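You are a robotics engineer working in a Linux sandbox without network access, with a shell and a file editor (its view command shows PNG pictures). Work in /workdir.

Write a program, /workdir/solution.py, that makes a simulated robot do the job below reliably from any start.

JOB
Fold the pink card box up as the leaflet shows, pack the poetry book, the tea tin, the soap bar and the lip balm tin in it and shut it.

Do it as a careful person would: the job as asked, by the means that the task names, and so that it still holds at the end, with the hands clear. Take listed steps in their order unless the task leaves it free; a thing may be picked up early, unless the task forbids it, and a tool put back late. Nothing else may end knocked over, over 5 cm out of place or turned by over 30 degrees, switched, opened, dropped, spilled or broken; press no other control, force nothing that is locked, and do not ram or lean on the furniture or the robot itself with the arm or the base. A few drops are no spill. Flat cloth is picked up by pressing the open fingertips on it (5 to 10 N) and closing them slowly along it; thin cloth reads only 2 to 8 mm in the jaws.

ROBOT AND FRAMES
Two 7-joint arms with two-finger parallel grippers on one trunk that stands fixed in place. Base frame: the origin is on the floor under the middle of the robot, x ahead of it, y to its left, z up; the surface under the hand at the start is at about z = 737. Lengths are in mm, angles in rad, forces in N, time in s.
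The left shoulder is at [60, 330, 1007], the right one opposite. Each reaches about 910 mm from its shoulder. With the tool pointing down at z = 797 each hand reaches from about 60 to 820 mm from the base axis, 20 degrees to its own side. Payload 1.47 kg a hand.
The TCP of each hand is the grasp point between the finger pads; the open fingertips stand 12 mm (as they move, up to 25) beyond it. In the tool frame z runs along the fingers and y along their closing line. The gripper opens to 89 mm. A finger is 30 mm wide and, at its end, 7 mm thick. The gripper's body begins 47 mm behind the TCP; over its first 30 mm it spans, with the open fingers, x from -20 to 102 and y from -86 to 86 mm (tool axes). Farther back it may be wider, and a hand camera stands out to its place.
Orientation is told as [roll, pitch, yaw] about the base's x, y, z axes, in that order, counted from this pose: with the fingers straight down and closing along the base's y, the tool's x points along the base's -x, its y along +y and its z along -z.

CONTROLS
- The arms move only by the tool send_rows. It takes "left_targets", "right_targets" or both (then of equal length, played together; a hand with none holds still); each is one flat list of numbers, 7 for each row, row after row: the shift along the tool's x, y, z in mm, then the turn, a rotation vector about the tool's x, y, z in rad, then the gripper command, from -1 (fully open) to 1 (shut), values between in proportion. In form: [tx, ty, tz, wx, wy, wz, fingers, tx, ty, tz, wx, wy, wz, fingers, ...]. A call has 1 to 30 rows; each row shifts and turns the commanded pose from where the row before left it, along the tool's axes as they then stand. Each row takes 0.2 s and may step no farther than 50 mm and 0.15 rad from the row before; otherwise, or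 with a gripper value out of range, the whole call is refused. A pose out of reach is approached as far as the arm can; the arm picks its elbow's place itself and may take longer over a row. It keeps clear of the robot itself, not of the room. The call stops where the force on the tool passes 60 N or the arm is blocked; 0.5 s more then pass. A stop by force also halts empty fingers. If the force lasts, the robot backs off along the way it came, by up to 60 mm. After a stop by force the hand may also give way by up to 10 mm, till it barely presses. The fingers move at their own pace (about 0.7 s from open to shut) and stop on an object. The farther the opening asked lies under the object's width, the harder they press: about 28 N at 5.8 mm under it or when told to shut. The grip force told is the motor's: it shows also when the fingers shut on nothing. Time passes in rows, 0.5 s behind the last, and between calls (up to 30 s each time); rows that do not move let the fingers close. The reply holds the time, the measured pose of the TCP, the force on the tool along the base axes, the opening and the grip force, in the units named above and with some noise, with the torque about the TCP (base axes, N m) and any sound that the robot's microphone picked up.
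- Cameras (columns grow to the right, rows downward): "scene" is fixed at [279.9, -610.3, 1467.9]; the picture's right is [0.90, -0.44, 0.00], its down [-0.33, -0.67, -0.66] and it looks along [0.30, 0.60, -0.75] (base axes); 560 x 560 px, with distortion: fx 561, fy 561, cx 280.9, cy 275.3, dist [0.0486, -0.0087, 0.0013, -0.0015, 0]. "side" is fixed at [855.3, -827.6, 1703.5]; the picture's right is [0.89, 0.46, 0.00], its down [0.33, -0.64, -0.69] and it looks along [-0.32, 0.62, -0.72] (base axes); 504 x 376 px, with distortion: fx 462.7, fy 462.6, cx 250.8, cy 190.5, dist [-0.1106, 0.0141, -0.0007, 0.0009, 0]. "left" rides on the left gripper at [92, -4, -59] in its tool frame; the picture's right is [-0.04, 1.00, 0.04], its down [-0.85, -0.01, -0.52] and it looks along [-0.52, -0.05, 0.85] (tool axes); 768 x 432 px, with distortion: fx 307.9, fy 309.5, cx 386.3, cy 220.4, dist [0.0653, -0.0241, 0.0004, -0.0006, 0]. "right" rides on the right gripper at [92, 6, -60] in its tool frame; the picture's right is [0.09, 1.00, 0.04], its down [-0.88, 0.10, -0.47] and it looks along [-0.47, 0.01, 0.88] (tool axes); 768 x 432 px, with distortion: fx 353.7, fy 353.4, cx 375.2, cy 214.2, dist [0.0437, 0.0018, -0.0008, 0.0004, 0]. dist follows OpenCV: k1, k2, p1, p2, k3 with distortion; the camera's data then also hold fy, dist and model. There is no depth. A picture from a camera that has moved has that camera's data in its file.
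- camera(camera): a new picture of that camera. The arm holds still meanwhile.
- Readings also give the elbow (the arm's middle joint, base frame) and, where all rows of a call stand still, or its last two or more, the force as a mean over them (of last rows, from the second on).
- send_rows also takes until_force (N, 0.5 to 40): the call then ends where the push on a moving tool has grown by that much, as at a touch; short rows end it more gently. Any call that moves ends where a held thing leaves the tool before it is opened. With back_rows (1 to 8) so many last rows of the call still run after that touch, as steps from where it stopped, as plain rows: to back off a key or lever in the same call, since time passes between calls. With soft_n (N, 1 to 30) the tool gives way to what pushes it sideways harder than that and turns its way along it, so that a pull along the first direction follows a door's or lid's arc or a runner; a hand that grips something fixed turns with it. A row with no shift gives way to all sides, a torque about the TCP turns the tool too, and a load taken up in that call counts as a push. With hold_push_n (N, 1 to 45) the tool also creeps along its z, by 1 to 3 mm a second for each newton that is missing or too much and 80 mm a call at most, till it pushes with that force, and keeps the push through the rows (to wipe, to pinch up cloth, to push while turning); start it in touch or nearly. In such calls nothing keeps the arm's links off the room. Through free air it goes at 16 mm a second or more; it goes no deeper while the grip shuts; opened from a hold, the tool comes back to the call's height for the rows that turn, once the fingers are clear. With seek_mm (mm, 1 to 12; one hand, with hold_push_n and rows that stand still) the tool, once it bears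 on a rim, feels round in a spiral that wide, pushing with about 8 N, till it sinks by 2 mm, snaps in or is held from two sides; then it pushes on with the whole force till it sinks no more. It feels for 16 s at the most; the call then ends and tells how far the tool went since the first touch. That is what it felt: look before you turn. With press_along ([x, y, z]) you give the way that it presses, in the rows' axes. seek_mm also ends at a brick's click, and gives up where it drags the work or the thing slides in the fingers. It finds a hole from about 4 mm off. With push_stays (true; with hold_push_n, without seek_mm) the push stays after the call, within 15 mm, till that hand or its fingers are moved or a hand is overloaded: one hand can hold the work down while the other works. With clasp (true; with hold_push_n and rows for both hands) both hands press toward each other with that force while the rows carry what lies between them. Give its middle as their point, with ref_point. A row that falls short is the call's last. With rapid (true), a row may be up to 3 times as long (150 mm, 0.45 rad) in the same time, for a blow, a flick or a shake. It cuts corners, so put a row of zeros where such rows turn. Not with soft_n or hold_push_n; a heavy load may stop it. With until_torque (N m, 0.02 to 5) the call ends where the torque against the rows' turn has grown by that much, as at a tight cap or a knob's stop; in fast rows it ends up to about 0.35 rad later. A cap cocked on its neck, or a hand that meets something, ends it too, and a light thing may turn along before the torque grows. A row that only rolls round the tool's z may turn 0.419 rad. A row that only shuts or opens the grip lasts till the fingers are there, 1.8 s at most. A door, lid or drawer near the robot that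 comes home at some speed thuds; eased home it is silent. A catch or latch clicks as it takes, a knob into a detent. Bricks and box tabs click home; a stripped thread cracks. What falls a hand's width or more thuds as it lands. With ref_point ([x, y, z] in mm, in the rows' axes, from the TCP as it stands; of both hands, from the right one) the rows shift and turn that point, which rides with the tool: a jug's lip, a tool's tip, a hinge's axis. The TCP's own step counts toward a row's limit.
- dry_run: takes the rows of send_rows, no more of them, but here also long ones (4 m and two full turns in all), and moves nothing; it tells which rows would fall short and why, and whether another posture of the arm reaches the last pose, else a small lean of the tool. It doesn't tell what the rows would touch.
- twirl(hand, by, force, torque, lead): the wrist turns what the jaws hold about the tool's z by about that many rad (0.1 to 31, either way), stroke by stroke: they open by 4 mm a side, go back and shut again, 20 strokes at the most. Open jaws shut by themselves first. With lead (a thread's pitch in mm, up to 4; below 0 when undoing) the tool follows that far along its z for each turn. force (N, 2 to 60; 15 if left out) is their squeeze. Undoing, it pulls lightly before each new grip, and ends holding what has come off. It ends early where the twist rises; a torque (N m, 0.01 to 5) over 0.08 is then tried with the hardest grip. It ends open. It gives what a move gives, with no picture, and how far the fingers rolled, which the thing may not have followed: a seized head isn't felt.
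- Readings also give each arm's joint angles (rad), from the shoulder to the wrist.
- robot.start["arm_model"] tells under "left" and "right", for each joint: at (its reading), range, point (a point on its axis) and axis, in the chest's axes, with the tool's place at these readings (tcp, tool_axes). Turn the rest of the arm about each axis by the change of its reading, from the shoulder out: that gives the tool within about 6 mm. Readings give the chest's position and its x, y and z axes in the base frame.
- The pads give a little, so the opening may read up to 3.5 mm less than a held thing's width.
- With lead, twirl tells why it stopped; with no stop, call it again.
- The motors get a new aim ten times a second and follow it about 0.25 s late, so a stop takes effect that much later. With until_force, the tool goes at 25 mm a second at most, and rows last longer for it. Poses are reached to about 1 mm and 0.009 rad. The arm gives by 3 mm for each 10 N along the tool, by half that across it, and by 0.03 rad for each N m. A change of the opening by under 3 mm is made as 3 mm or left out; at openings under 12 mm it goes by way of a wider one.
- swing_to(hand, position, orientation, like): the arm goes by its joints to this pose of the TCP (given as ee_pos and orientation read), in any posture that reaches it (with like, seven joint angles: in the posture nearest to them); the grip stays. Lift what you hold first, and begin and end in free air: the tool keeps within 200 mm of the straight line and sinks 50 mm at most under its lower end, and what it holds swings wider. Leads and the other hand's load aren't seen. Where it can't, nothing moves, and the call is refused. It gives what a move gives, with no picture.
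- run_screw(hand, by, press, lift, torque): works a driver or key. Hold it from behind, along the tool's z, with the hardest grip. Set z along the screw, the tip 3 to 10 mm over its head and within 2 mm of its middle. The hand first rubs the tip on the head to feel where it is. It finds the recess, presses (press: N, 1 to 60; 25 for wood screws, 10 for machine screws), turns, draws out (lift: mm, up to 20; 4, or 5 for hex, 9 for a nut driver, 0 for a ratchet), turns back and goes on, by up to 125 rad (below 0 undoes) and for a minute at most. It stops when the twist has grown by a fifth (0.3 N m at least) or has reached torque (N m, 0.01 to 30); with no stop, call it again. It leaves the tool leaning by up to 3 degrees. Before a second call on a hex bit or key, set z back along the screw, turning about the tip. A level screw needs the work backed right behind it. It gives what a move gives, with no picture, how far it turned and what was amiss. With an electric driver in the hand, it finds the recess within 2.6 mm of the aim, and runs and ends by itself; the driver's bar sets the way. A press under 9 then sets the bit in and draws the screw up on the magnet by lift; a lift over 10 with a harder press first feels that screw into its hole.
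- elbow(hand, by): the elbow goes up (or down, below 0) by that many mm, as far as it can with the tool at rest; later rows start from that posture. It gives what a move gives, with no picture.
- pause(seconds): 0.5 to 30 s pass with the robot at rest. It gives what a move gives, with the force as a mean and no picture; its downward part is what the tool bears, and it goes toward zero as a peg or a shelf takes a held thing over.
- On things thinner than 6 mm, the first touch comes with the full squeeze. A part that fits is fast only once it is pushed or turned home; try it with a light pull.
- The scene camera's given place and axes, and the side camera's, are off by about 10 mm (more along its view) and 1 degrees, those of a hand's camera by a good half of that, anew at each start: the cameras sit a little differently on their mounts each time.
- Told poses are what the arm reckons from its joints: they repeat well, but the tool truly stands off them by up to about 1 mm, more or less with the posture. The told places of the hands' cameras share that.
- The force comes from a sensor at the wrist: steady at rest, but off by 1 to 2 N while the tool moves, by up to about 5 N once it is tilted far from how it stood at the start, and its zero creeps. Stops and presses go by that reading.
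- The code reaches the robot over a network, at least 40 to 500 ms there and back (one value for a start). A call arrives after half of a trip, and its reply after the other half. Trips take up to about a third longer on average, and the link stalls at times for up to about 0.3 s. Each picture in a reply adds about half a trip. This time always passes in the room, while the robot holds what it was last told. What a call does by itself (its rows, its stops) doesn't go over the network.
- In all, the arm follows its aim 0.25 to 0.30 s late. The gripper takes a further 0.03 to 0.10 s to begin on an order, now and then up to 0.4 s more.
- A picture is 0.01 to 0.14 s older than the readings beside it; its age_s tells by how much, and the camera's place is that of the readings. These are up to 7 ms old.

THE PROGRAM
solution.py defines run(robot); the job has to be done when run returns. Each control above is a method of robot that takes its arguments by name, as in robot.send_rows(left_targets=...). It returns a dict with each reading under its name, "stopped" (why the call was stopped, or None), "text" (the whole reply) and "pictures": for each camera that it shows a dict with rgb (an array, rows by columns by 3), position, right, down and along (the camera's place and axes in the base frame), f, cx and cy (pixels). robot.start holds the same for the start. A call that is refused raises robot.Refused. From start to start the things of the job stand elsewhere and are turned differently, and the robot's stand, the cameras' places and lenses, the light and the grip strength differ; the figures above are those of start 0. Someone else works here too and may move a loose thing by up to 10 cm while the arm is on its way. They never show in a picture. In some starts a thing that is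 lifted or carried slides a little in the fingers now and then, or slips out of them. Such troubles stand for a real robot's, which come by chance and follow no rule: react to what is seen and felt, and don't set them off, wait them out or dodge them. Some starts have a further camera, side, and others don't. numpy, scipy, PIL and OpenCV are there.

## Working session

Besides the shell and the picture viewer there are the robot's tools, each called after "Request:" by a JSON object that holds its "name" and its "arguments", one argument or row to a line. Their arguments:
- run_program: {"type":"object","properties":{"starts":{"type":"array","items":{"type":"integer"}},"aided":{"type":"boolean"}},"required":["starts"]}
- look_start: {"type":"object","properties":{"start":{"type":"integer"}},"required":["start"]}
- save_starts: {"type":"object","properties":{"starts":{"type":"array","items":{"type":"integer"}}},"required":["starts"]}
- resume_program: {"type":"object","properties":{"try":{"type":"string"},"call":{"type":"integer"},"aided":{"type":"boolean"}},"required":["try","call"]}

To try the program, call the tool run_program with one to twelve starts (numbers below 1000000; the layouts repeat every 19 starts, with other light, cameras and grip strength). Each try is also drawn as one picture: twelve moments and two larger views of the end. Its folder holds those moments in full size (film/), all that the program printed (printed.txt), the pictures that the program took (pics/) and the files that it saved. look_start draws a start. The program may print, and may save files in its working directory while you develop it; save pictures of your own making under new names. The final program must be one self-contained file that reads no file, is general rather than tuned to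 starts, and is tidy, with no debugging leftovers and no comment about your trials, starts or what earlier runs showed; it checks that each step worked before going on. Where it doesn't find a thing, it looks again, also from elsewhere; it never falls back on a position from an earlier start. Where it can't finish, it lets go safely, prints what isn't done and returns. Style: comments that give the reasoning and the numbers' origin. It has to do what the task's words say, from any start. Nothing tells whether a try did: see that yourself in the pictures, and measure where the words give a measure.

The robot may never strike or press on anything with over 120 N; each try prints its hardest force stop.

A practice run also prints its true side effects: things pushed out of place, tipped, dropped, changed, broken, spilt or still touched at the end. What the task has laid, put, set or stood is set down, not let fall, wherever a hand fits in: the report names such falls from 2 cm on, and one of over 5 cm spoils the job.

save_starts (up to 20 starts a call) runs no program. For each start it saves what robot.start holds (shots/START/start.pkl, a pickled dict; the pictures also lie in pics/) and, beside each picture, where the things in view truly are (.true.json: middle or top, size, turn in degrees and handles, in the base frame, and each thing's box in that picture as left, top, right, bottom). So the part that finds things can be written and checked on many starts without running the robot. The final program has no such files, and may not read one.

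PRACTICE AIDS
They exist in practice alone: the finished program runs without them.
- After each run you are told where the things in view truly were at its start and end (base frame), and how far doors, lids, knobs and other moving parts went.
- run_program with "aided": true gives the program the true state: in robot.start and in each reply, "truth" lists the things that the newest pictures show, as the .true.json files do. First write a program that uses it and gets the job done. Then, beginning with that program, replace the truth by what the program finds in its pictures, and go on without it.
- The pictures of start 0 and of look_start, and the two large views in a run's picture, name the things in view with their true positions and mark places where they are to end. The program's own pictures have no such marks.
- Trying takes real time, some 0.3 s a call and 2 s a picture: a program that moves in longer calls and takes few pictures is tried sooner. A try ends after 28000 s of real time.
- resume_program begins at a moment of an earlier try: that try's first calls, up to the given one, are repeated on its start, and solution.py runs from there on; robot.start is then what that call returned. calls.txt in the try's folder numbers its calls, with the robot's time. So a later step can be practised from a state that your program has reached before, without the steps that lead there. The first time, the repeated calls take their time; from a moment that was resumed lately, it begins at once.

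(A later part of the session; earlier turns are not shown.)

Request:
{"name": "run_program", "arguments": {
  "starts": [2022,2023,2024,2025,2026,2027,2028,2029,2030,2031,2032,2033],
  "aided": false
}}

```text
start 2022: the program ran to its end; ended at 1038 s after 475 calls; force stops 0; side effects: none; picture: runs/077_start2022/film.png
truly, at the start (base frame, mm): pink card box middle [544.0, -5.0, 741.0], turned -43.0 degrees; poetry book middle [354.0, 166.0, 749.0], turned -162.0 degrees; pink card box inside top [545.0, -3.0, 743.0], turned -43.0 degrees; tea tin middle [757.0, -145.0, 749.0], turned -76.0 degrees; soap bar middle [622.0, -219.0, 748.0], turned -66.0 degrees; lip balm tin middle [450.0, 206.0, 749.0], turned -107.0 degrees; pink card box left back ear middle [501.0, 137.0, 741.0], turned to 0.0 degrees (shut 90.0, open 0.0); pink card box left side middle [450.0, 82.0, 741.0], turned to 0.0 degrees (shut 90.0, open 0.0); pink card box inner wall middle [460.0, -97.0, 741.0], turned to -0.0 degrees (shut 90.0, open 0.0); pink card box left lid wing middle [558.0, 184.0, 741.0], turned to 0.0 degrees (shut 90.0, open 0.0); pink card box wall top middle [476.0, -79.0, 741.0], turned to -0.0 degrees (shut 90.0, open 0.0); pink card box front wall middle [493.0, -60.0, 741.0], turned to -0.0 degrees (shut 90.0, open 0.0); pink card box left front ear middle [397.0, 25.0, 741.0], turned to -0.0 degrees (shut 90.0, open 0.0); pink card box right front ear middle [586.0, -148.0, 741.0], turned to -0.0 degrees (shut 90.0, open 0.0); pink card box back wall middle [596.0, 51.0, 741.0], turned to -0.0 degrees (shut 90.0, open 0.0); pink card box lid middle [643.0, 103.0, 741.0], turned to -0.0 degrees (shut 90.0, open 0.0)
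truly, at the end (base frame, mm): pink card box middle [415.0, 49.0, 741.0], turned -87.0 degrees; poetry book middle [419.0, 32.0, 752.0], turned 94.0 degrees; pink card box inside top [417.0, 49.0, 743.0], turned -87.0 degrees; tea tin middle [420.0, 76.0, 752.0], turned -87.0 degrees; soap bar middle [413.0, 118.0, 751.0], turned 93.0 degrees; lip balm tin middle [421.0, -16.0, 752.0], turned 176.0 degrees; pink card box right lid wing middle [425.0, -52.0, 771.0], turned to 93.0 degrees (shut 90.0, open 0.0); pink card box left lid wing middle [413.0, 150.0, 771.0], turned to 92.8 degrees (shut 90.0, open 0.0); pink card box right side middle [421.0, -57.0, 763.0], turned to 91.1 degrees (shut 90.0, open 0.0); pink card box left side middle [409.0, 155.0, 763.0], turned to 90.6 degrees (shut 90.0, open 0.0); pink card box left back ear middle [461.0, 134.0, 762.0], turned to 89.4 degrees (shut 90.0, open 0.0); pink card box right back ear middle [471.0, -29.0, 762.0], turned to 89.4 degrees (shut 90.0, open 0.0); pink card box right front ear middle [369.0, -33.0, 762.0], turned to 89.6 degrees (shut 90.0, open 0.0); pink card box left front ear middle [359.0, 125.0, 762.0], turned to 89.6 degrees (shut 90.0, open 0.0); pink card box lid middle [422.0, 50.0, 786.0], turned to 90.8 degrees (shut 90.0, open 0.0); pink card box back wall middle [470.0, 52.0, 763.0], turned to 86.8 degrees (shut 90.0, open 0.0)
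truly, parts that move: pink card box left back ear turns from 90 (shut) to 0 (open) degrees: 0 at the start, -48.7 to 152.8 on the way, 89.4 at the end; pink card box left side turns from 90 (shut) to 0 (open) degrees: 0 at the start, 0 to 151.7 on the way, 90.6 at the end; pink card box inner wall turns from 90 (shut) to 0 (open) degrees: -0 at the start, -0 to 108.7 on the way, 84.1 at the end; pink card box left lid wing turns from 90 (shut) to 0 (open) degrees: 0 at the start, 0 to 157.5 on the way, 92.8 at the end; pink card box wall top turns from 90 (shut) to 0 (open) degrees: -0 at the start, -0 to 99.1 on the way, 94.9 at the end; pink card box front wall turns from 90 (shut) to 0 (open) degrees: -0 at the start, -0 to 90.7 on the way, 89.4 at the end; pink card box left front ear turns from 90 (shut) to 0 (open) degrees: -0 at the start, -48.8 to 153.1 on the way, 89.6 at the end; pink card box right front ear turns from 90 (shut) to 0 (open) degrees: -0 at the start, -52.8 to 152.5 on the way, 89.6 at the end
The box is folded, packed and shut.

start 2023: the program ran to its end; ended at 1062 s after 422 calls; force stops 0; side effects: none; picture: runs/077_start2023/film.png
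truly, at the start (base frame, mm): pink card box middle [478.0, 36.0, 751.0], turned -98.0 degrees; poetry book middle [620.0, -207.0, 757.0], turned -53.0 degrees; pink card box inside top [479.0, 36.0, 752.0], turned -98.0 degrees; tea tin middle [326.0, 286.0, 759.0], turned -152.0 degrees; soap bar middle [502.0, 250.0, 758.0], turned -95.0 degrees; lip balm tin middle [502.0, -308.0, 759.0], turned -51.0 degrees; pink card box right front ear middle [383.0, -81.0, 751.0], turned to -0.0 degrees (shut 90.0, open 0.0); pink card box right side middle [461.0, -91.0, 751.0], turned to 0.0 degrees (shut 90.0, open 0.0); pink card box left front ear middle [418.0, 173.0, 751.0], turned to -0.0 degrees (shut 90.0, open 0.0); pink card box left side middle [495.0, 163.0, 751.0], turned to 0.0 degrees (shut 90.0, open 0.0); pink card box right back ear middle [535.0, -101.0, 751.0], turned to 0.0 degrees (shut 90.0, open 0.0); pink card box front wall middle [403.0, 46.0, 751.0], turned to -0.0 degrees (shut 90.0, open 0.0); pink card box wall top middle [378.0, 49.0, 751.0], turned to -0.0 degrees (shut 90.0, open 0.0); pink card box inner wall middle [354.0, 53.0, 751.0], turned to -0.0 degrees (shut 90.0, open 0.0); pink card box left back ear middle [569.0, 152.0, 751.0], turned to 0.0 degrees (shut 90.0, open 0.0); pink card box back wall middle [553.0, 26.0, 751.0], turned to -0.0 degrees (shut 90.0, open 0.0)
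truly, at the end (base frame, mm): pink card box middle [397.0, 35.0, 751.0], turned -90.0 degrees; poetry book middle [402.0, 16.0, 760.0], turned 90.0 degrees; pink card box inside top [399.0, 35.0, 752.0], turned -90.0 degrees; tea tin middle [402.0, 59.0, 762.0], turned 90.0 degrees; soap bar middle [400.0, 102.0, 761.0], turned 90.0 degrees; lip balm tin middle [397.0, -30.0, 762.0], turned 30.0 degrees; pink card box right lid wing middle [402.0, -66.0, 779.0], turned to 92.9 degrees (shut 90.0, open 0.0); pink card box left lid wing middle [402.0, 137.0, 779.0], turned to 92.5 degrees (shut 90.0, open 0.0); pink card box right side middle [397.0, -71.0, 773.0], turned to 89.7 degrees (shut 90.0, open 0.0); pink card box left side middle [397.0, 142.0, 773.0], turned to 90.0 degrees (shut 90.0, open 0.0); pink card box right back ear middle [448.0, -47.0, 773.0], turned to 89.3 degrees (shut 90.0, open 0.0); pink card box left back ear middle [448.0, 117.0, 772.0], turned to 89.3 degrees (shut 90.0, open 0.0); pink card box right front ear middle [346.0, -44.0, 773.0], turned to 89.5 degrees (shut 90.0, open 0.0); pink card box left front ear middle [346.0, 114.0, 772.0], turned to 89.5 degrees (shut 90.0, open 0.0); pink card box lid middle [404.0, 35.0, 794.0], turned to 93.1 degrees (shut 90.0, open 0.0); pink card box back wall middle [452.0, 35.0, 773.0], turned to 87.0 degrees (shut 90.0, open 0.0)
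truly, parts that move: pink card box right front ear turns from 90 (shut) to 0 (open) degrees: -0 at the start, -44.5 to 154.2 on the way, 89.5 at the end; pink card box right side turns from 90 (shut) to 0 (open) degrees: 0 at the start, 0 to 150.5 on the way, 89.7 at the end; pink card box left front ear turns from 90 (shut) to 0 (open) degrees: -0 at the start, -44.6 to 153.4 on the way, 89.5 at the end; pink card box left side turns from 90 (shut) to 0 (open) degrees: 0 at the start, 0 to 150.5 on the way, 90 at the end; pink card box right back ear turns from 90 (shut) to 0 (open) degrees: 0 at the start, -44.5 to 152.4 on the way, 89.3 at the end; pink card box front wall turns from 90 (shut) to 0 (open) degrees: -0 at the start, -0 to 90.7 on the way, 89.3 at the end; pink card box wall top turns from 90 (shut) to 0 (open) degrees: -0 at the start, -0.2 to 98.7 on the way, 94.1 at the end; pink card box inner wall turns from 90 (shut) to 0 (open) degrees: -0 at the start, -0.8 to 108.7 on the way, 84.9 at the end
The box is folded, packed and shut.

start 2024: the program ran to its end; ended at 867 s after 416 calls; force stops 0; side effects: none; picture: runs/077_start2024/film.png
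truly, at the start (base frame, mm): pink card box middle [476.0, 27.0, 748.0], turned -80.0 degrees; poetry book middle [620.0, -189.0, 755.0], turned -19.0 degrees; pink card box inside top [477.0, 27.0, 749.0], turned -80.0 degrees; tea tin middle [485.0, -224.0, 755.0], turned -85.0 degrees; soap bar middle [416.0, 203.0, 755.0], turned -104.0 degrees; lip balm tin middle [603.0, 267.0, 755.0], turned -87.0 degrees; pink card box right front ear middle [421.0, -113.0, 748.0], turned to -0.0 degrees (shut 90.0, open 0.0); pink card box left side middle [453.0, 153.0, 748.0], turned to 0.0 degrees (shut 90.0, open 0.0); pink card box left front ear middle [377.0, 139.0, 748.0], turned to -0.0 degrees (shut 90.0, open 0.0); pink card box right side middle [498.0, -99.0, 748.0], turned to 0.0 degrees (shut 90.0, open 0.0); pink card box left back ear middle [527.0, 166.0, 748.0], turned to 0.0 degrees (shut 90.0, open 0.0); pink card box right back ear middle [572.0, -86.0, 748.0], turned to 0.0 degrees (shut 90.0, open 0.0); pink card box front wall middle [401.0, 14.0, 748.0], turned to -0.0 degrees (shut 90.0, open 0.0); pink card box wall top middle [376.0, 9.0, 748.0], turned to -0.0 degrees (shut 90.0, open 0.0); pink card box back wall middle [550.0, 40.0, 748.0], turned to -0.0 degrees (shut 90.0, open 0.0); pink card box left lid wing middle [601.0, 168.0, 748.0], turned to 0.0 degrees (shut 90.0, open 0.0)
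truly, at the end (base frame, mm): pink card box middle [384.0, -15.0, 748.0], turned -90.0 degrees; poetry book middle [389.0, -37.0, 758.0], turned 91.0 degrees; pink card box inside top [386.0, -15.0, 749.0], turned -90.0 degrees; tea tin middle [390.0, 8.0, 758.0], turned 90.0 degrees; soap bar middle [387.0, 52.0, 758.0], turned 90.0 degrees; lip balm tin middle [386.0, -81.0, 758.0], turned -165.0 degrees; pink card box right lid wing middle [389.0, -116.0, 776.0], turned to 91.8 degrees (shut 90.0, open 0.0); pink card box left lid wing middle [388.0, 86.0, 776.0], turned to 93.5 degrees (shut 90.0, open 0.0); pink card box right side middle [384.0, -121.0, 769.0], turned to 90.4 degrees (shut 90.0, open 0.0); pink card box left side middle [384.0, 92.0, 769.0], turned to 90.4 degrees (shut 90.0, open 0.0); pink card box right back ear middle [435.0, -96.0, 769.0], turned to 89.4 degrees (shut 90.0, open 0.0); pink card box left back ear middle [435.0, 67.0, 769.0], turned to 89.4 degrees (shut 90.0, open 0.0); pink card box right front ear middle [333.0, -94.0, 769.0], turned to 89.6 degrees (shut 90.0, open 0.0); pink card box left front ear middle [333.0, 64.0, 769.0], turned to 89.6 degrees (shut 90.0, open 0.0); pink card box lid middle [391.0, -15.0, 791.0], turned to 92.6 degrees (shut 90.0, open 0.0); pink card box back wall middle [439.0, -14.0, 769.0], turned to 87.0 degrees (shut 90.0, open 0.0)
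truly, parts that move: pink card box right front ear turns from 90 (shut) to 0 (open) degrees: -0 at the start, -57.3 to 154.6 on the way, 89.6 at the end; pink card box left side turns from 90 (shut) to 0 (open) degrees: 0 at the start, 0 to 153.1 on the way, 90.4 at the end; pink card box left front ear turns from 90 (shut) to 0 (open) degrees: -0 at the start, -53.7 to 155.6 on the way, 89.6 at the end; pink card box right side turns from 90 (shut) to 0 (open) degrees: 0 at the start, 0 to 154.1 on the way, 90.4 at the end; pink card box left back ear turns from 90 (shut) to 0 (open) degrees: 0 at the start, -53.7 to 153.3 on the way, 89.4 at the end; pink card box right back ear turns from 90 (shut) to 0 (open) degrees: 0 at the start, -57.3 to 152.2 on the way, 89.4 at the end; pink card box front wall turns from 90 (shut) to 0 (open) degrees: -0 at the start, -0.1 to 90.7 on the way, 89.4 at the end; pink card box wall top turns from 90 (shut) to 0 (open) degrees: -0 at the start, -2.7 to 98.7 on the way, 94.9 at the end
The box is folded, packed and shut.

start 2025: the program ran to its end; ended at 1003 s after 383 calls; force stops 0; side effects: none; picture: runs/077_start2025/film.png
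truly, at the start (base frame, mm): pink card box middle [459.0, 39.0, 740.0], turned -91.0 degrees; poetry book middle [505.0, -176.0, 747.0], turned 66.0 degrees; pink card box inside top [460.0, 39.0, 741.0], turned -91.0 degrees; tea tin middle [407.0, 315.0, 747.0], turned 174.0 degrees; soap bar middle [350.0, -180.0, 747.0], turned -43.0 degrees; lip balm tin middle [560.0, 272.0, 747.0], turned 173.0 degrees; pink card box left side middle [461.0, 167.0, 740.0], turned to 0.0 degrees (shut 90.0, open 0.0); pink card box left front ear middle [384.0, 168.0, 740.0], turned to -0.0 degrees (shut 90.0, open 0.0); pink card box left back ear middle [536.0, 165.0, 740.0], turned to 0.0 degrees (shut 90.0, open 0.0); pink card box left lid wing middle [610.0, 153.0, 740.0], turned to 0.0 degrees (shut 90.0, open 0.0); pink card box front wall middle [383.0, 40.0, 740.0], turned to -0.0 degrees (shut 90.0, open 0.0); pink card box back wall middle [534.0, 37.0, 740.0], turned to -0.0 degrees (shut 90.0, open 0.0); pink card box wall top middle [358.0, 41.0, 740.0], turned to -0.0 degrees (shut 90.0, open 0.0); pink card box inner wall middle [334.0, 41.0, 740.0], turned to -0.0 degrees (shut 90.0, open 0.0); pink card box lid middle [605.0, 36.0, 740.0], turned to -0.0 degrees (shut 90.0, open 0.0); pink card box right side middle [456.0, -89.0, 740.0], turned to 0.0 degrees (shut 90.0, open 0.0)
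truly, at the end (base frame, mm): pink card box middle [414.0, 50.0, 740.0], turned -86.0 degrees; poetry book middle [423.0, 27.0, 750.0], turned 94.0 degrees; pink card box inside top [416.0, 50.0, 741.0], turned -86.0 degrees; tea tin middle [421.0, 71.0, 750.0], turned 94.0 degrees; soap bar middle [414.0, 116.0, 750.0], turned 94.0 degrees; pink card box right lid wing middle [425.0, -51.0, 767.0], turned to 92.6 degrees (shut 90.0, open 0.0); pink card box left lid wing middle [413.0, 151.0, 767.0], turned to 93.2 degrees (shut 90.0, open 0.0); pink card box right side middle [421.0, -56.0, 761.0], turned to 90.6 degrees (shut 90.0, open 0.0); pink card box left side middle [408.0, 156.0, 761.0], turned to 90.4 degrees (shut 90.0, open 0.0); pink card box left back ear middle [460.0, 135.0, 761.0], turned to 89.4 degrees (shut 90.0, open 0.0); pink card box right back ear middle [470.0, -29.0, 761.0], turned to 89.4 degrees (shut 90.0, open 0.0); pink card box right front ear middle [368.0, -32.0, 761.0], turned to 89.6 degrees (shut 90.0, open 0.0); pink card box left front ear middle [358.0, 126.0, 761.0], turned to 89.6 degrees (shut 90.0, open 0.0); pink card box lid middle [421.0, 50.0, 783.0], turned to 93.0 degrees (shut 90.0, open 0.0); pink card box back wall middle [469.0, 53.0, 761.0], turned to 87.0 degrees (shut 90.0, open 0.0); pink card box wall top middle [363.0, 47.0, 782.0], turned to 94.9 degrees (shut 90.0, open 0.0)
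truly, parts that move: pink card box left side turns from 90 (shut) to 0 (open) degrees: 0 at the start, 0 to 152.6 on the way, 90.4 at the end; pink card box left front ear turns from 90 (shut) to 0 (open) degrees: -0 at the start, -52.3 to 153.3 on the way, 89.6 at the end; pink card box left back ear turns from 90 (shut) to 0 (open) degrees: 0 at the start, -52.3 to 152.9 on the way, 89.4 at the end; pink card box left lid wing turns from 90 (shut) to 0 (open) degrees: 0 at the start, 0 to 157.8 on the way, 93.2 at the end; pink card box front wall turns from 90 (shut) to 0 (open) degrees: -0 at the start, -0 to 90.7 on the way, 89.4 at the end; pink card box back wall turns from 90 (shut) to 0 (open) degrees: -0 at the start, -0.1 to 90.6 on the way, 87 at the end; pink card box wall top turns from 90 (shut) to 0 (open) degrees: -0 at the start, -0 to 98.8 on the way, 94.9 at the end; pink card box inner wall turns from 90 (shut) to 0 (open) degrees: -0 at the start, -1.1 to 108.5 on the way, 84.2 at the end
The box is folded, packed and shut.

start 2026: the program ran to its end; ended at 1060 s after 474 calls; force stops 0; side effects: none; picture: runs/077_start2026/film.png
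truly, at the start (base frame, mm): pink card box middle [559.0, 35.0, 736.0], turned -40.0 degrees; poetry book middle [379.0, 172.0, 742.0], turned 151.0 degrees; pink card box inside top [560.0, 37.0, 737.0], turned -40.0 degrees; tea tin middle [723.0, -121.0, 744.0], turned -178.0 degrees; soap bar middle [447.0, 230.0, 744.0], turned 116.0 degrees; lip balm tin middle [809.0, -106.0, 743.0], turned -137.0 degrees; pink card box left side middle [461.0, 118.0, 736.0], turned to 0.0 degrees (shut 90.0, open 0.0); pink card box left back ear middle [509.0, 175.0, 736.0], turned to 0.0 degrees (shut 90.0, open 0.0); pink card box inner wall middle [478.0, -60.0, 736.0], turned to -0.0 degrees (shut 90.0, open 0.0); pink card box left front ear middle [411.0, 58.0, 736.0], turned to -0.0 degrees (shut 90.0, open 0.0); pink card box left lid wing middle [565.0, 225.0, 736.0], turned to 0.0 degrees (shut 90.0, open 0.0); pink card box wall top middle [494.0, -42.0, 736.0], turned to -0.0 degrees (shut 90.0, open 0.0); pink card box right front ear middle [606.0, -107.0, 736.0], turned to -0.0 degrees (shut 90.0, open 0.0); pink card box front wall middle [510.0, -23.0, 736.0], turned to -0.0 degrees (shut 90.0, open 0.0); pink card box back wall middle [607.0, 93.0, 736.0], turned to -0.0 degrees (shut 90.0, open 0.0); pink card box right side middle [657.0, -47.0, 736.0], turned to 0.0 degrees (shut 90.0, open 0.0)
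truly, at the end (base frame, mm): pink card box middle [418.0, 89.0, 736.0], turned -82.0 degrees; poetry book middle [426.0, 68.0, 745.0], turned 98.0 degrees; pink card box inside top [420.0, 89.0, 737.0], turned -82.0 degrees; tea tin middle [422.0, 110.0, 747.0], turned -82.0 degrees; soap bar middle [414.0, 155.0, 747.0], turned -81.0 degrees; lip balm tin middle [432.0, 18.0, 746.0], turned -57.0 degrees; pink card box left lid wing middle [408.0, 191.0, 763.0], turned to 90.7 degrees (shut 90.0, open 0.0); pink card box right lid wing middle [438.0, -11.0, 763.0], turned to 92.3 degrees (shut 90.0, open 0.0); pink card box right side middle [434.0, -16.0, 757.0], turned to 89.6 degrees (shut 90.0, open 0.0); pink card box left side middle [403.0, 194.0, 757.0], turned to 90.1 degrees (shut 90.0, open 0.0); pink card box left back ear middle [457.0, 178.0, 757.0], turned to 89.3 degrees (shut 90.0, open 0.0); pink card box right back ear middle [481.0, 15.0, 757.0], turned to 89.3 degrees (shut 90.0, open 0.0); pink card box right front ear middle [379.0, 3.0, 757.0], turned to 89.5 degrees (shut 90.0, open 0.0); pink card box left front ear middle [356.0, 160.0, 757.0], turned to 89.5 degrees (shut 90.0, open 0.0); pink card box lid middle [425.0, 90.0, 779.0], turned to 93.2 degrees (shut 90.0, open 0.0); pink card box back wall middle [473.0, 97.0, 757.0], turned to 87.0 degrees (shut 90.0, open 0.0)
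truly, parts that move: pink card box left side turns from 90 (shut) to 0 (open) degrees: 0 at the start, 0 to 153.6 on the way, 90.1 at the end; pink card box left back ear turns from 90 (shut) to 0 (open) degrees: 0 at the start, -55.6 to 152.5 on the way, 89.3 at the end; pink card box inner wall turns from 90 (shut) to 0 (open) degrees: -0 at the start, -0 to 108.7 on the way, 85.4 at the end; pink card box left front ear turns from 90 (shut) to 0 (open) degrees: -0 at the start, -55.6 to 153.9 on the way, 89.5 at the end; pink card box left lid wing turns from 90 (shut) to 0 (open) degrees: 0 at the start, 0 to 154 on the way, 90.7 at the end; pink card box wall top turns from 90 (shut) to 0 (open) degrees: -0 at the start, -0 to 94.3 on the way, 93.6 at the end; pink card box right front ear turns from 90 (shut) to 0 (open) degrees: -0 at the start, -50 to 153.8 on the way, 89.5 at the end; pink card box front wall turns from 90 (shut) to 0 (open) degrees: -0 at the start, -0 to 90.7 on the way, 89.4 at the end
The box is folded, packed and shut.

start 2027: the program ran to its end; ended at 979 s after 419 calls; force stops 0; side effects: none; picture: runs/077_start2027/film.png
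truly, at the start (base frame, mm): pink card box middle [549.0, -23.0, 748.0], turned -60.0 degrees; poetry book middle [538.0, 226.0, 755.0], turned -14.0 degrees; pink card box inside top [551.0, -22.0, 750.0], turned -60.0 degrees; tea tin middle [629.0, 256.0, 756.0], turned 122.0 degrees; soap bar middle [538.0, -250.0, 755.0], turned -36.0 degrees; lip balm tin middle [666.0, -191.0, 755.0], turned 126.0 degrees; pink card box right front ear middle [546.0, -173.0, 748.0], turned to -0.0 degrees (shut 90.0, open 0.0); lamp stem middle [670.0, -404.0, 808.0], turned -30.0 degrees; pink card box right side middle [613.0, -134.0, 748.0], turned to 0.0 degrees (shut 90.0, open 0.0); battery middle [647.0, -443.0, 765.0], turned -30.0 degrees; battery middle [628.0, -476.0, 765.0], turned -30.0 degrees; battery cover middle [455.0, -489.0, 757.0], turned -63.0 degrees; pink card box inner wall middle [441.0, -85.0, 748.0], turned to -0.0 degrees (shut 90.0, open 0.0); parts board middle [638.0, -459.0, 756.0], turned -30.0 degrees; pink card box wall top middle [462.0, -73.0, 748.0], turned to -0.0 degrees (shut 90.0, open 0.0); pink card box front wall middle [484.0, -61.0, 748.0], turned to -0.0 degrees (shut 90.0, open 0.0)
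truly, at the end (base frame, mm): pink card box middle [412.0, 34.0, 748.0], turned -85.0 degrees; poetry book middle [421.0, 13.0, 758.0], turned -84.0 degrees; pink card box inside top [413.0, 34.0, 750.0], turned -85.0 degrees; soap bar middle [411.0, 99.0, 758.0], turned 96.0 degrees; lip balm tin middle [422.0, -34.0, 758.0], turned -147.0 degrees; pink card box left lid wing middle [407.0, 136.0, 776.0], turned to 91.8 degrees (shut 90.0, open 0.0); pink card box right lid wing middle [426.0, -66.0, 776.0], turned to 93.4 degrees (shut 90.0, open 0.0); pink card box left side middle [402.0, 140.0, 770.0], turned to 89.9 degrees (shut 90.0, open 0.0); pink card box right side middle [421.0, -72.0, 770.0], turned to 90.4 degrees (shut 90.0, open 0.0); pink card box left back ear middle [455.0, 121.0, 770.0], turned to 89.3 degrees (shut 90.0, open 0.0); pink card box right back ear middle [470.0, -43.0, 770.0], turned to 89.4 degrees (shut 90.0, open 0.0); pink card box left front ear middle [353.0, 108.0, 770.0], turned to 89.5 degrees (shut 90.0, open 0.0); pink card box right front ear middle [368.0, -50.0, 770.0], turned to 89.6 degrees (shut 90.0, open 0.0); pink card box lid middle [419.0, 35.0, 791.0], turned to 93.1 degrees (shut 90.0, open 0.0); pink card box back wall middle [467.0, 39.0, 770.0], turned to 87.0 degrees (shut 90.0, open 0.0); pink card box wall top middle [361.0, 29.0, 791.0], turned to 94.4 degrees (shut 90.0, open 0.0)
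truly, parts that move: pink card box right front ear turns from 90 (shut) to 0 (open) degrees: -0 at the start, -54.1 to 152.6 on the way, 89.6 at the end; pink card box right side turns from 90 (shut) to 0 (open) degrees: 0 at the start, 0 to 153.1 on the way, 90.4 at the end; pink card box inner wall turns from 90 (shut) to 0 (open) degrees: -0 at the start, -2.6 to 108.7 on the way, 84.6 at the end; pink card box wall top turns from 90 (shut) to 0 (open) degrees: -0 at the start, -1.7 to 98.8 on the way, 94.4 at the end; pink card box front wall turns from 90 (shut) to 0 (open) degrees: -0 at the start, -0.1 to 90.7 on the way, 89.4 at the end; pink card box left front ear turns from 90 (shut) to 0 (open) degrees: -0 at the start, -54.5 to 155.5 on the way, 89.5 at the end; pink card box left side turns from 90 (shut) to 0 (open) degrees: 0 at the start, 0 to 153.1 on the way, 89.9 at the end; pink card box left back ear turns from 90 (shut) to 0 (open) degrees: 0 at the start, -54.5 to 154.2 on the way, 89.3 at the end
The box is folded, packed and shut.

start 2028: the program ran to its end; ended at 948 s after 417 calls; force stops 0; side effects: none; picture: runs/077_start2028/film.png
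truly, at the start (base frame, mm): pink card box middle [434.0, 17.0, 733.0], turned -95.0 degrees; poetry book middle [488.0, -271.0, 740.0], turned -93.0 degrees; pink card box inside top [435.0, 17.0, 735.0], turned -95.0 degrees; tea tin middle [659.0, 208.0, 740.0], turned 95.0 degrees; soap bar middle [429.0, 266.0, 740.0], turned -145.0 degrees; lip balm tin middle [322.0, -209.0, 740.0], turned -20.0 degrees; pink card box right side middle [422.0, -110.0, 733.0], turned to 0.0 degrees (shut 90.0, open 0.0); pink card box right back ear middle [497.0, -117.0, 733.0], turned to 0.0 degrees (shut 90.0, open 0.0); pink card box left front ear middle [368.0, 152.0, 733.0], turned to -0.0 degrees (shut 90.0, open 0.0); pink card box left side middle [445.0, 145.0, 733.0], turned to 0.0 degrees (shut 90.0, open 0.0); pink card box right front ear middle [345.0, -103.0, 733.0], turned to -0.0 degrees (shut 90.0, open 0.0); pink card box right lid wing middle [571.0, -113.0, 733.0], turned to 0.0 degrees (shut 90.0, open 0.0); pink card box left back ear middle [520.0, 138.0, 733.0], turned to 0.0 degrees (shut 90.0, open 0.0); pink card box back wall middle [509.0, 10.0, 733.0], turned to -0.0 degrees (shut 90.0, open 0.0); pink card box front wall middle [358.0, 24.0, 733.0], turned to -0.0 degrees (shut 90.0, open 0.0); pink card box wall top middle [334.0, 26.0, 733.0], turned to -0.0 degrees (shut 90.0, open 0.0)
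truly, at the end (base frame, mm): pink card box middle [405.0, 27.0, 733.0], turned -89.0 degrees; poetry book middle [413.0, 4.0, 743.0], turned -89.0 degrees; pink card box inside top [407.0, 27.0, 735.0], turned -89.0 degrees; tea tin middle [408.0, 51.0, 743.0], turned 90.0 degrees; soap bar middle [410.0, 94.0, 743.0], turned -89.0 degrees; lip balm tin middle [409.0, -41.0, 743.0], turned 49.0 degrees; pink card box right lid wing middle [411.0, -74.0, 761.0], turned to 93.6 degrees (shut 90.0, open 0.0); pink card box left lid wing middle [408.0, 128.0, 761.0], turned to 91.1 degrees (shut 90.0, open 0.0); pink card box right side middle [407.0, -80.0, 755.0], turned to 89.5 degrees (shut 90.0, open 0.0); pink card box left side middle [404.0, 133.0, 755.0], turned to 90.4 degrees (shut 90.0, open 0.0); pink card box right back ear middle [457.0, -55.0, 755.0], turned to 89.3 degrees (shut 90.0, open 0.0); pink card box left back ear middle [455.0, 109.0, 754.0], turned to 89.4 degrees (shut 90.0, open 0.0); pink card box right front ear middle [355.0, -54.0, 755.0], turned to 89.5 degrees (shut 90.0, open 0.0); pink card box left front ear middle [353.0, 105.0, 754.0], turned to 89.6 degrees (shut 90.0, open 0.0); pink card box lid middle [412.0, 27.0, 776.0], turned to 92.5 degrees (shut 90.0, open 0.0); pink card box wall top middle [354.0, 26.0, 776.0], turned to 92.6 degrees (shut 90.0, open 0.0)
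truly, parts that move: pink card box right side turns from 90 (shut) to 0 (open) degrees: 0 at the start, 0 to 150.5 on the way, 89.5 at the end; pink card box right back ear turns from 90 (shut) to 0 (open) degrees: 0 at the start, -44.2 to 151.4 on the way, 89.3 at the end; pink card box left front ear turns from 90 (shut) to 0 (open) degrees: -0 at the start, -47.1 to 155.5 on the way, 89.6 at the end; pink card box left side turns from 90 (shut) to 0 (open) degrees: 0 at the start, 0 to 151.2 on the way, 90.4 at the end; pink card box right front ear turns from 90 (shut) to 0 (open) degrees: -0 at the start, -44.3 to 154.2 on the way, 89.5 at the end; pink card box right lid wing turns from 90 (shut) to 0 (open) degrees: 0 at the start, 0 to 158.9 on the way, 93.6 at the end; pink card box left back ear turns from 90 (shut) to 0 (open) degrees: 0 at the start, -47.1 to 154.1 on the way, 89.4 at the end; pink card box back wall turns from 90 (shut) to 0 (open) degrees: -0 at the start, -0.3 to 90.6 on the way, 87 at the end
The box is folded, packed and shut.

start 2029: the program ran to its end; ended at 983 s after 432 calls; force stops 0; side effects: none; picture: runs/077_start2029/film.png
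truly, at the start (base frame, mm): pink card box middle [525.0, 21.0, 744.0], turned -93.0 degrees; poetry book middle [435.0, 258.0, 750.0], turned 151.0 degrees; pink card box inside top [526.0, 21.0, 745.0], turned -93.0 degrees; tea tin middle [629.0, -237.0, 751.0], turned -144.0 degrees; soap bar middle [463.0, -213.0, 752.0], turned 84.0 degrees; lip balm tin middle [664.0, 220.0, 751.0], turned 99.0 degrees; pink card box right side middle [518.0, -107.0, 744.0], turned to 0.0 degrees (shut 90.0, open 0.0); pink card box right front ear middle [441.0, -103.0, 744.0], turned to -0.0 degrees (shut 90.0, open 0.0); pink card box left front ear middle [453.0, 152.0, 744.0], turned to -0.0 degrees (shut 90.0, open 0.0); pink card box right back ear middle [593.0, -111.0, 744.0], turned to 0.0 degrees (shut 90.0, open 0.0); pink card box left side middle [531.0, 149.0, 744.0], turned to 0.0 degrees (shut 90.0, open 0.0); pink card box left back ear middle [606.0, 145.0, 744.0], turned to 0.0 degrees (shut 90.0, open 0.0); pink card box right lid wing middle [667.0, -104.0, 744.0], turned to 0.0 degrees (shut 90.0, open 0.0); pink card box front wall middle [449.0, 24.0, 744.0], turned to -0.0 degrees (shut 90.0, open 0.0); pink card box wall top middle [424.0, 25.0, 744.0], turned to -0.0 degrees (shut 90.0, open 0.0); pink card box inner wall middle [400.0, 27.0, 744.0], turned to -0.0 degrees (shut 90.0, open 0.0)
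truly, at the end (base frame, mm): pink card box middle [416.0, 50.0, 744.0], turned -86.0 degrees; poetry book middle [424.0, 30.0, 753.0], turned 94.0 degrees; pink card box inside top [417.0, 50.0, 745.0], turned -86.0 degrees; tea tin middle [419.0, 77.0, 754.0], turned -86.0 degrees; soap bar middle [412.0, 119.0, 755.0], turned -86.0 degrees; lip balm tin middle [423.0, -19.0, 754.0], turned 24.0 degrees; pink card box left lid wing middle [413.0, 151.0, 771.0], turned to 93.5 degrees (shut 90.0, open 0.0); pink card box right lid wing middle [428.0, -51.0, 771.0], turned to 91.5 degrees (shut 90.0, open 0.0); pink card box left side middle [408.0, 156.0, 765.0], turned to 90.1 degrees (shut 90.0, open 0.0); pink card box right side middle [423.0, -56.0, 765.0], turned to 90.3 degrees (shut 90.0, open 0.0); pink card box left back ear middle [461.0, 136.0, 765.0], turned to 89.3 degrees (shut 90.0, open 0.0); pink card box right back ear middle [472.0, -28.0, 765.0], turned to 89.4 degrees (shut 90.0, open 0.0); pink card box left front ear middle [359.0, 126.0, 765.0], turned to 89.5 degrees (shut 90.0, open 0.0); pink card box right front ear middle [370.0, -32.0, 765.0], turned to 89.6 degrees (shut 90.0, open 0.0); pink card box lid middle [423.0, 51.0, 787.0], turned to 93.1 degrees (shut 90.0, open 0.0); pink card box back wall middle [471.0, 54.0, 765.0], turned to 87.0 degrees (shut 90.0, open 0.0)
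truly, parts that move: pink card box right side turns from 90 (shut) to 0 (open) degrees: 0 at the start, 0 to 154.9 on the way, 90.3 at the end; pink card box right front ear turns from 90 (shut) to 0 (open) degrees: -0 at the start, -60.1 to 153 on the way, 89.6 at the end; pink card box left front ear turns from 90 (shut) to 0 (open) degrees: -0 at the start, -60.6 to 153.7 on the way, 89.5 at the end; pink card box right back ear turns from 90 (shut) to 0 (open) degrees: 0 at the start, -60 to 153 on the way, 89.4 at the end; pink card box left side turns from 90 (shut) to 0 (open) degrees: 0 at the start, 0 to 155.1 on the way, 90.1 at the end; pink card box left back ear turns from 90 (shut) to 0 (open) degrees: 0 at the start, -60.5 to 152.1 on the way, 89.3 at the end; pink card box right lid wing turns from 90 (shut) to 0 (open) degrees: 0 at the start, 0 to 155.4 on the way, 91.5 at the end; pink card box front wall turns from 90 (shut) to 0 (open) degrees: -0 at the start, -0.1 to 90.6 on the way, 89.4 at the end
The box is folded, packed and shut.

start 2030: the program ran to its end; ended at 999 s after 395 calls; force stops 0; side effects: none; picture: runs/077_start2030/film.png
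truly, at the start (base frame, mm): pink card box middle [410.0, -15.0, 748.0], turned -97.0 degrees; poetry book middle [679.0, 282.0, 755.0], turned -56.0 degrees; pink card box inside top [411.0, -15.0, 749.0], turned -97.0 degrees; tea tin middle [362.0, -319.0, 755.0], turned -170.0 degrees; soap bar middle [491.0, -261.0, 756.0], turned 80.0 degrees; lip balm tin middle [614.0, 164.0, 755.0], turned -125.0 degrees; pink card box right back ear middle [469.0, -151.0, 748.0], turned to 0.0 degrees (shut 90.0, open 0.0); pink card box right side middle [394.0, -142.0, 748.0], turned to 0.0 degrees (shut 90.0, open 0.0); pink card box left side middle [425.0, 112.0, 748.0], turned to 0.0 degrees (shut 90.0, open 0.0); pink card box right lid wing middle [543.0, -150.0, 748.0], turned to 0.0 degrees (shut 90.0, open 0.0); pink card box left back ear middle [500.0, 103.0, 748.0], turned to 0.0 degrees (shut 90.0, open 0.0); pink card box right front ear middle [317.0, -133.0, 748.0], turned to -0.0 degrees (shut 90.0, open 0.0); pink card box left front ear middle [348.0, 121.0, 748.0], turned to -0.0 degrees (shut 90.0, open 0.0); pink card box back wall middle [485.0, -24.0, 748.0], turned to -0.0 degrees (shut 90.0, open 0.0); pink card box left lid wing middle [572.0, 83.0, 748.0], turned to 0.0 degrees (shut 90.0, open 0.0); pink card box lid middle [555.0, -33.0, 748.0], turned to -0.0 degrees (shut 90.0, open 0.0)
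truly, at the end (base frame, mm): pink card box middle [400.0, -27.0, 748.0], turned -94.0 degrees; poetry book middle [406.0, -47.0, 758.0], turned 86.0 degrees; pink card box inside top [402.0, -27.0, 749.0], turned -94.0 degrees; tea tin middle [410.0, -1.0, 758.0], turned -94.0 degrees; soap bar middle [406.0, 41.0, 759.0], turned -94.0 degrees; lip balm tin middle [400.0, -96.0, 758.0], turned -144.0 degrees; pink card box left lid wing middle [411.0, 74.0, 776.0], turned to 92.2 degrees (shut 90.0, open 0.0); pink card box right lid wing middle [398.0, -129.0, 776.0], turned to 91.9 degrees (shut 90.0, open 0.0); pink card box left side middle [407.0, 79.0, 769.0], turned to 90.4 degrees (shut 90.0, open 0.0); pink card box right side middle [393.0, -133.0, 769.0], turned to 90.1 degrees (shut 90.0, open 0.0); pink card box left back ear middle [456.0, 51.0, 769.0], turned to 89.4 degrees (shut 90.0, open 0.0); pink card box right back ear middle [446.0, -112.0, 769.0], turned to 89.3 degrees (shut 90.0, open 0.0); pink card box left front ear middle [354.0, 55.0, 769.0], turned to 89.6 degrees (shut 90.0, open 0.0); pink card box right front ear middle [344.0, -103.0, 769.0], turned to 89.5 degrees (shut 90.0, open 0.0); pink card box lid middle [407.0, -28.0, 791.0], turned to 92.4 degrees (shut 90.0, open 0.0); pink card box back wall middle [455.0, -31.0, 769.0], turned to 87.0 degrees (shut 90.0, open 0.0)
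truly, parts that move: pink card box right back ear turns from 90 (shut) to 0 (open) degrees: 0 at the start, -52.9 to 151.6 on the way, 89.3 at the end; pink card box right side turns from 90 (shut) to 0 (open) degrees: 0 at the start, 0 to 152.9 on the way, 90.1 at the end; pink card box left side turns from 90 (shut) to 0 (open) degrees: 0 at the start, 0 to 152 on the way, 90.4 at the end; pink card box right lid wing turns from 90 (shut) to 0 (open) degrees: 0 at the start, 0 to 156.7 on the way, 91.9 at the end; pink card box left back ear turns from 90 (shut) to 0 (open) degrees: 0 at the start, -49.9 to 152.9 on the way, 89.4 at the end; pink card box right front ear turns from 90 (shut) to 0 (open) degrees: -0 at the start, -52.9 to 152.7 on the way, 89.5 at the end; pink card box left front ear turns from 90 (shut) to 0 (open) degrees: -0 at the start, -49.9 to 154.1 on the way, 89.6 at the end; pink card box back wall turns from 90 (shut) to 0 (open) degrees: -0 at the start, -0.1 to 90.6 on the way, 87 at the end
The box is folded, packed and shut.

start 2031: the program ran to its end; ended at 1015 s after 426 calls; force stops 0; side effects: none; picture: runs/077_start2031/film.png
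truly, at the start (base frame, mm): pink card box middle [496.0, 6.0, 735.0], turned -76.0 degrees; poetry book middle [474.0, 285.0, 742.0], turned 43.0 degrees; pink card box inside top [497.0, 6.0, 737.0], turned -76.0 degrees; tea tin middle [437.0, -294.0, 743.0], turned -135.0 degrees; soap bar middle [406.0, 245.0, 743.0], turned -167.0 degrees; lip balm tin middle [561.0, -242.0, 742.0], turned -43.0 degrees; pink card box right front ear middle [452.0, -137.0, 735.0], turned to -0.0 degrees (shut 90.0, open 0.0); pink card box left side middle [464.0, 130.0, 735.0], turned to 0.0 degrees (shut 90.0, open 0.0); pink card box left front ear middle [389.0, 111.0, 735.0], turned to -0.0 degrees (shut 90.0, open 0.0); pink card box right side middle [527.0, -119.0, 735.0], turned to 0.0 degrees (shut 90.0, open 0.0); pink card box left back ear middle [537.0, 148.0, 735.0], turned to 0.0 degrees (shut 90.0, open 0.0); battery cover middle [446.0, -423.0, 744.0], turned -126.0 degrees; small bulb middle [554.0, -431.0, 759.0], turned -64.0 degrees; pink card box right back ear middle [600.0, -100.0, 735.0], turned to 0.0 degrees (shut 90.0, open 0.0); battery middle [595.0, -411.0, 752.0], turned -64.0 degrees; pink card box left lid wing middle [611.0, 156.0, 735.0], turned to 0.0 degrees (shut 90.0, open 0.0)
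truly, at the end (base frame, mm): pink card box middle [401.0, 19.0, 735.0], turned -87.0 degrees; poetry book middle [410.0, -1.0, 745.0], turned -87.0 degrees; pink card box inside top [403.0, 19.0, 737.0], turned -87.0 degrees; tea tin middle [407.0, 46.0, 746.0], turned -87.0 degrees; soap bar middle [399.0, 87.0, 746.0], turned 92.0 degrees; lip balm tin middle [408.0, -46.0, 745.0], turned 40.0 degrees; pink card box right lid wing middle [411.0, -82.0, 763.0], turned to 91.6 degrees (shut 90.0, open 0.0); pink card box left lid wing middle [400.0, 120.0, 763.0], turned to 93.0 degrees (shut 90.0, open 0.0); pink card box right side middle [407.0, -87.0, 757.0], turned to 90.6 degrees (shut 90.0, open 0.0); pink card box left side middle [395.0, 125.0, 757.0], turned to 90.4 degrees (shut 90.0, open 0.0); pink card box left back ear middle [448.0, 103.0, 756.0], turned to 89.4 degrees (shut 90.0, open 0.0); pink card box right back ear middle [456.0, -60.0, 756.0], turned to 89.4 degrees (shut 90.0, open 0.0); pink card box right front ear middle [354.0, -63.0, 756.0], turned to 89.6 degrees (shut 90.0, open 0.0); pink card box left front ear middle [346.0, 95.0, 756.0], turned to 89.6 degrees (shut 90.0, open 0.0); pink card box lid middle [408.0, 19.0, 779.0], turned to 92.4 degrees (shut 90.0, open 0.0); pink card box back wall middle [456.0, 22.0, 757.0], turned to 87.0 degrees (shut 90.0, open 0.0)
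truly, parts that move: pink card box right front ear turns from 90 (shut) to 0 (open) degrees: -0 at the start, -54.6 to 153.5 on the way, 89.6 at the end; pink card box left side turns from 90 (shut) to 0 (open) degrees: 0 at the start, 0 to 154.7 on the way, 90.4 at the end; pink card box left front ear turns from 90 (shut) to 0 (open) degrees: -0 at the start, -59.6 to 155.3 on the way, 89.6 at the end; pink card box right side turns from 90 (shut) to 0 (open) degrees: 0 at the start, 0 to 153.3 on the way, 90.6 at the end; pink card box left back ear turns from 90 (shut) to 0 (open) degrees: 0 at the start, -59.6 to 153.6 on the way, 89.4 at the end; pink card box right back ear turns from 90 (shut) to 0 (open) degrees: 0 at the start, -54.6 to 152.3 on the way, 89.4 at the end; pink card box left lid wing turns from 90 (shut) to 0 (open) degrees: 0 at the start, 0 to 157.5 on the way, 93 at the end; pink card box inner wall turns from 90 (shut) to 0 (open) degrees: -0 at the start, -1.3 to 108.6 on the way, 87.4 at the end
The box is folded, packed and shut.

start 2032: the program ran to its end; ended at 972 s after 458 calls; force stops 0; side effects: none; picture: runs/077_start2032/film.png
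truly, at the start (base frame, mm): pink card box middle [474.0, 68.0, 749.0], turned 156.0 degrees; poetry book middle [353.0, 274.0, 757.0], turned -130.0 degrees; pink card box inside top [473.0, 66.0, 750.0], turned 156.0 degrees; tea tin middle [607.0, -157.0, 757.0], turned -115.0 degrees; soap bar middle [435.0, -212.0, 756.0], turned 70.0 degrees; lip balm tin middle [340.0, 378.0, 756.0], turned -46.0 degrees; pink card box inner wall middle [525.0, 182.0, 749.0], turned to -0.0 degrees (shut 90.0, open 0.0); pink card box wall top middle [515.0, 160.0, 749.0], turned to -0.0 degrees (shut 90.0, open 0.0); pink card box front wall middle [505.0, 137.0, 749.0], turned to -0.0 degrees (shut 90.0, open 0.0); pink card box right front ear middle [389.0, 191.0, 749.0], turned to -0.0 degrees (shut 90.0, open 0.0); pink card box right side middle [357.0, 120.0, 749.0], turned to 0.0 degrees (shut 90.0, open 0.0); leaflet middle [742.0, 147.0, 880.0], turned -94.0 degrees; pink card box left front ear middle [623.0, 87.0, 749.0], turned to -0.0 degrees (shut 90.0, open 0.0); pink card box lid middle [414.0, -66.0, 749.0], turned to -0.0 degrees (shut 90.0, open 0.0); pink card box lid flap middle [387.0, -126.0, 749.0], turned to 0.0 degrees (shut 90.0, open 0.0); pink card box back wall middle [443.0, -1.0, 749.0], turned to -0.0 degrees (shut 90.0, open 0.0)
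truly, at the end (base frame, mm): pink card box middle [376.0, 88.0, 749.0], turned -85.0 degrees; poetry book middle [382.0, 70.0, 760.0], turned 95.0 degrees; pink card box inside top [378.0, 88.0, 750.0], turned -85.0 degrees; soap bar middle [376.0, 155.0, 759.0], turned -85.0 degrees; lip balm tin middle [385.0, 23.0, 759.0], turned -135.0 degrees; pink card box right lid wing middle [390.0, -12.0, 776.0], turned to 92.7 degrees (shut 90.0, open 0.0); pink card box left lid wing middle [372.0, 190.0, 776.0], turned to 92.4 degrees (shut 90.0, open 0.0); pink card box right side middle [386.0, -18.0, 771.0], turned to 90.5 degrees (shut 90.0, open 0.0); pink card box left side middle [367.0, 194.0, 771.0], turned to 90.5 degrees (shut 90.0, open 0.0); pink card box right back ear middle [435.0, 11.0, 770.0], turned to 89.4 degrees (shut 90.0, open 0.0); pink card box right front ear middle [333.0, 5.0, 770.0], turned to 89.6 degrees (shut 90.0, open 0.0); pink card box left front ear middle [319.0, 162.0, 770.0], turned to 89.6 degrees (shut 90.0, open 0.0); pink card box lid middle [384.0, 89.0, 792.0], turned to 93.1 degrees (shut 90.0, open 0.0); pink card box wall top middle [326.0, 84.0, 792.0], turned to 94.8 degrees (shut 90.0, open 0.0); pink card box back wall middle [431.0, 93.0, 771.0], turned to 87.0 degrees (shut 90.0, open 0.0); pink card box lid flap middle [334.0, 84.0, 774.0], turned to 86.3 degrees (shut 90.0, open 0.0)
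truly, parts that move: pink card box inner wall turns from 90 (shut) to 0 (open) degrees: -0 at the start, -0 to 108.6 on the way, 84.2 at the end; pink card box wall top turns from 90 (shut) to 0 (open) degrees: -0 at the start, -0 to 98.6 on the way, 94.8 at the end; pink card box front wall turns from 90 (shut) to 0 (open) degrees: -0 at the start, -0 to 90.7 on the way, 89.4 at the end; pink card box right front ear turns from 90 (shut) to 0 (open) degrees: -0 at the start, -51.2 to 153.3 on the way, 89.6 at the end; pink card box right side turns from 90 (shut) to 0 (open) degrees: 0 at the start, 0 to 152.3 on the way, 90.5 at the end; pink card box left front ear turns from 90 (shut) to 0 (open) degrees: -0 at the start, -49.7 to 153.9 on the way, 89.6 at the end; pink card box lid turns from 90 (shut) to 0 (open) degrees: -0 at the start, -0.1 to 93.1 on the way, 93.1 at the end; pink card box lid flap turns from 90 (shut) to 0 (open) degrees: 0 at the start, 0 to 112.6 on the way, 86.3 at the end
The box is folded, packed and shut.

start 2033: the program ran to its end; ended at 945 s after 407 calls; force stops 0; side effects: none; picture: runs/077_start2033/film.png
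truly, at the start (base frame, mm): pink card box middle [551.0, -74.0, 739.0], turned -82.0 degrees; poetry book middle [671.0, 244.0, 745.0], turned -51.0 degrees; pink card box inside top [553.0, -73.0, 740.0], turned -82.0 degrees; tea tin middle [458.0, -300.0, 747.0], turned -13.0 degrees; soap bar middle [406.0, 211.0, 746.0], turned 9.0 degrees; lip balm tin middle [625.0, -289.0, 746.0], turned 123.0 degrees; pink card box right front ear middle [493.0, -212.0, 739.0], turned to -0.0 degrees (shut 90.0, open 0.0); pink card box inner wall middle [427.0, -92.0, 739.0], turned to -0.0 degrees (shut 90.0, open 0.0); pink card box wall top middle [451.0, -89.0, 739.0], turned to -0.0 degrees (shut 90.0, open 0.0); pink card box front wall middle [476.0, -85.0, 739.0], turned to -0.0 degrees (shut 90.0, open 0.0); pink card box right side middle [570.0, -200.0, 739.0], turned to 0.0 degrees (shut 90.0, open 0.0); pink card box right back ear middle [644.0, -189.0, 739.0], turned to 0.0 degrees (shut 90.0, open 0.0); pink card box left front ear middle [455.0, 41.0, 739.0], turned to -0.0 degrees (shut 90.0, open 0.0); pink card box back wall middle [626.0, -62.0, 739.0], turned to -0.0 degrees (shut 90.0, open 0.0); pink card box left side middle [532.0, 53.0, 739.0], turned to 0.0 degrees (shut 90.0, open 0.0); pink card box left back ear middle [606.0, 64.0, 739.0], turned to 0.0 degrees (shut 90.0, open 0.0)
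truly, at the end (base frame, mm): pink card box middle [401.0, -33.0, 739.0], turned -90.0 degrees; poetry book middle [407.0, -53.0, 748.0], turned -91.0 degrees; pink card box inside top [403.0, -33.0, 740.0], turned -90.0 degrees; tea tin middle [410.0, -4.0, 750.0], turned 90.0 degrees; soap bar middle [404.0, 36.0, 749.0], turned -91.0 degrees; pink card box left lid wing middle [407.0, 68.0, 767.0], turned to 91.6 degrees (shut 90.0, open 0.0); pink card box right lid wing middle [405.0, -135.0, 767.0], turned to 91.6 degrees (shut 90.0, open 0.0); pink card box left side middle [402.0, 73.0, 761.0], turned to 90.4 degrees (shut 90.0, open 0.0); pink card box right side middle [400.0, -139.0, 761.0], turned to 90.4 degrees (shut 90.0, open 0.0); pink card box right back ear middle [451.0, -116.0, 760.0], turned to 89.4 degrees (shut 90.0, open 0.0); pink card box left back ear middle [453.0, 48.0, 760.0], turned to 89.4 degrees (shut 90.0, open 0.0); pink card box left front ear middle [351.0, 47.0, 760.0], turned to 89.6 degrees (shut 90.0, open 0.0); pink card box right front ear middle [349.0, -112.0, 760.0], turned to 89.6 degrees (shut 90.0, open 0.0); pink card box lid middle [408.0, -33.0, 782.0], turned to 92.7 degrees (shut 90.0, open 0.0); pink card box back wall middle [456.0, -34.0, 761.0], turned to 87.0 degrees (shut 90.0, open 0.0); pink card box wall top middle [350.0, -33.0, 782.0], turned to 93.2 degrees (shut 90.0, open 0.0)
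truly, parts that move: pink card box right front ear turns from 90 (shut) to 0 (open) degrees: -0 at the start, -46.4 to 152.3 on the way, 89.6 at the end; pink card box inner wall turns from 90 (shut) to 0 (open) degrees: -0 at the start, -1 to 108.7 on the way, 85.8 at the end; pink card box wall top turns from 90 (shut) to 0 (open) degrees: -0 at the start, -1.4 to 98.7 on the way, 93.2 at the end; pink card box front wall turns from 90 (shut) to 0 (open) degrees: -0 at the start, -0 to 90.7 on the way, 89.4 at the end; pink card box right side turns from 90 (shut) to 0 (open) degrees: 0 at the start, 0 to 151.1 on the way, 90.4 at the end; pink card box right back ear turns from 90 (shut) to 0 (open) degrees: 0 at the start, -46.4 to 151.2 on the way, 89.4 at the end; pink card box left front ear turns from 90 (shut) to 0 (open) degrees: -0 at the start, -47.8 to 153.1 on the way, 89.6 at the end; pink card box back wall turns from 90 (shut) to 0 (open) degrees: -0 at the start, -0.2 to 90.6 on the way, 87 at the end
The box is folded, packed and shut.
```

```bash
cd /workdir && python - <<'EOF'
from PIL import Image, ImageDraw
import glob
W,H=250,250
im=Image.new('RGB',(6*W,6*H))
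for i,s in enumerate(range(2022,2034)):
    fs=sorted(glob.glob(f'runs/077_start{s}/pics/*.png'))
    for j,f in enumerate((fs[-4],fs[-3],fs[-2])):
        p=Image.open(f); x0=200 if 'left' in f else 290
        p=p.crop((x0,160,x0+250,410)); ImageDraw.Draw(p).text((4,4),f'{s} {f.split("/")[-1][:-4]}',fill=(255,255,0))
        im.paste(p,(((i%2)*3+j)*W,(i//2)*H))
im.save('dev/chk_077.png')
EOF
cmp solution.py dev/solution_077.py && cmp solution.py runs/077_start2033/solution.py && echo same; grep -n -i "open(\|pickle\|truth\|imwrite\|start [0-9]\|trial" solution.py; head -14 solution.py
```

```text
same
503:            trials = [box] + [shifted(box, change) for change in (*changes, *-changes)]
504:            last, box = box, max(trials, key=lambda trial: agreement(views, trial, bends))
525:                trials = [{**bends, name: a} for a in np.arange(after[name] % 5 - 30, 105, 5)]
526:                bends = max(trials, key=lambda trial: score(place, trial))
"""Fold the pink card box, pack the four gifts in it and shut it."""
from collections import namedtuple
from contextlib import suppress
from functools import partial
from itertools import product

import cv2
import numpy as np
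from scipy import ndimage
from scipy.linalg import block_diag
from scipy.optimize import approx_fprime, least_squares
from scipy.spatial.transform import Rotation

# ----------------------------------------------------------------------------
```

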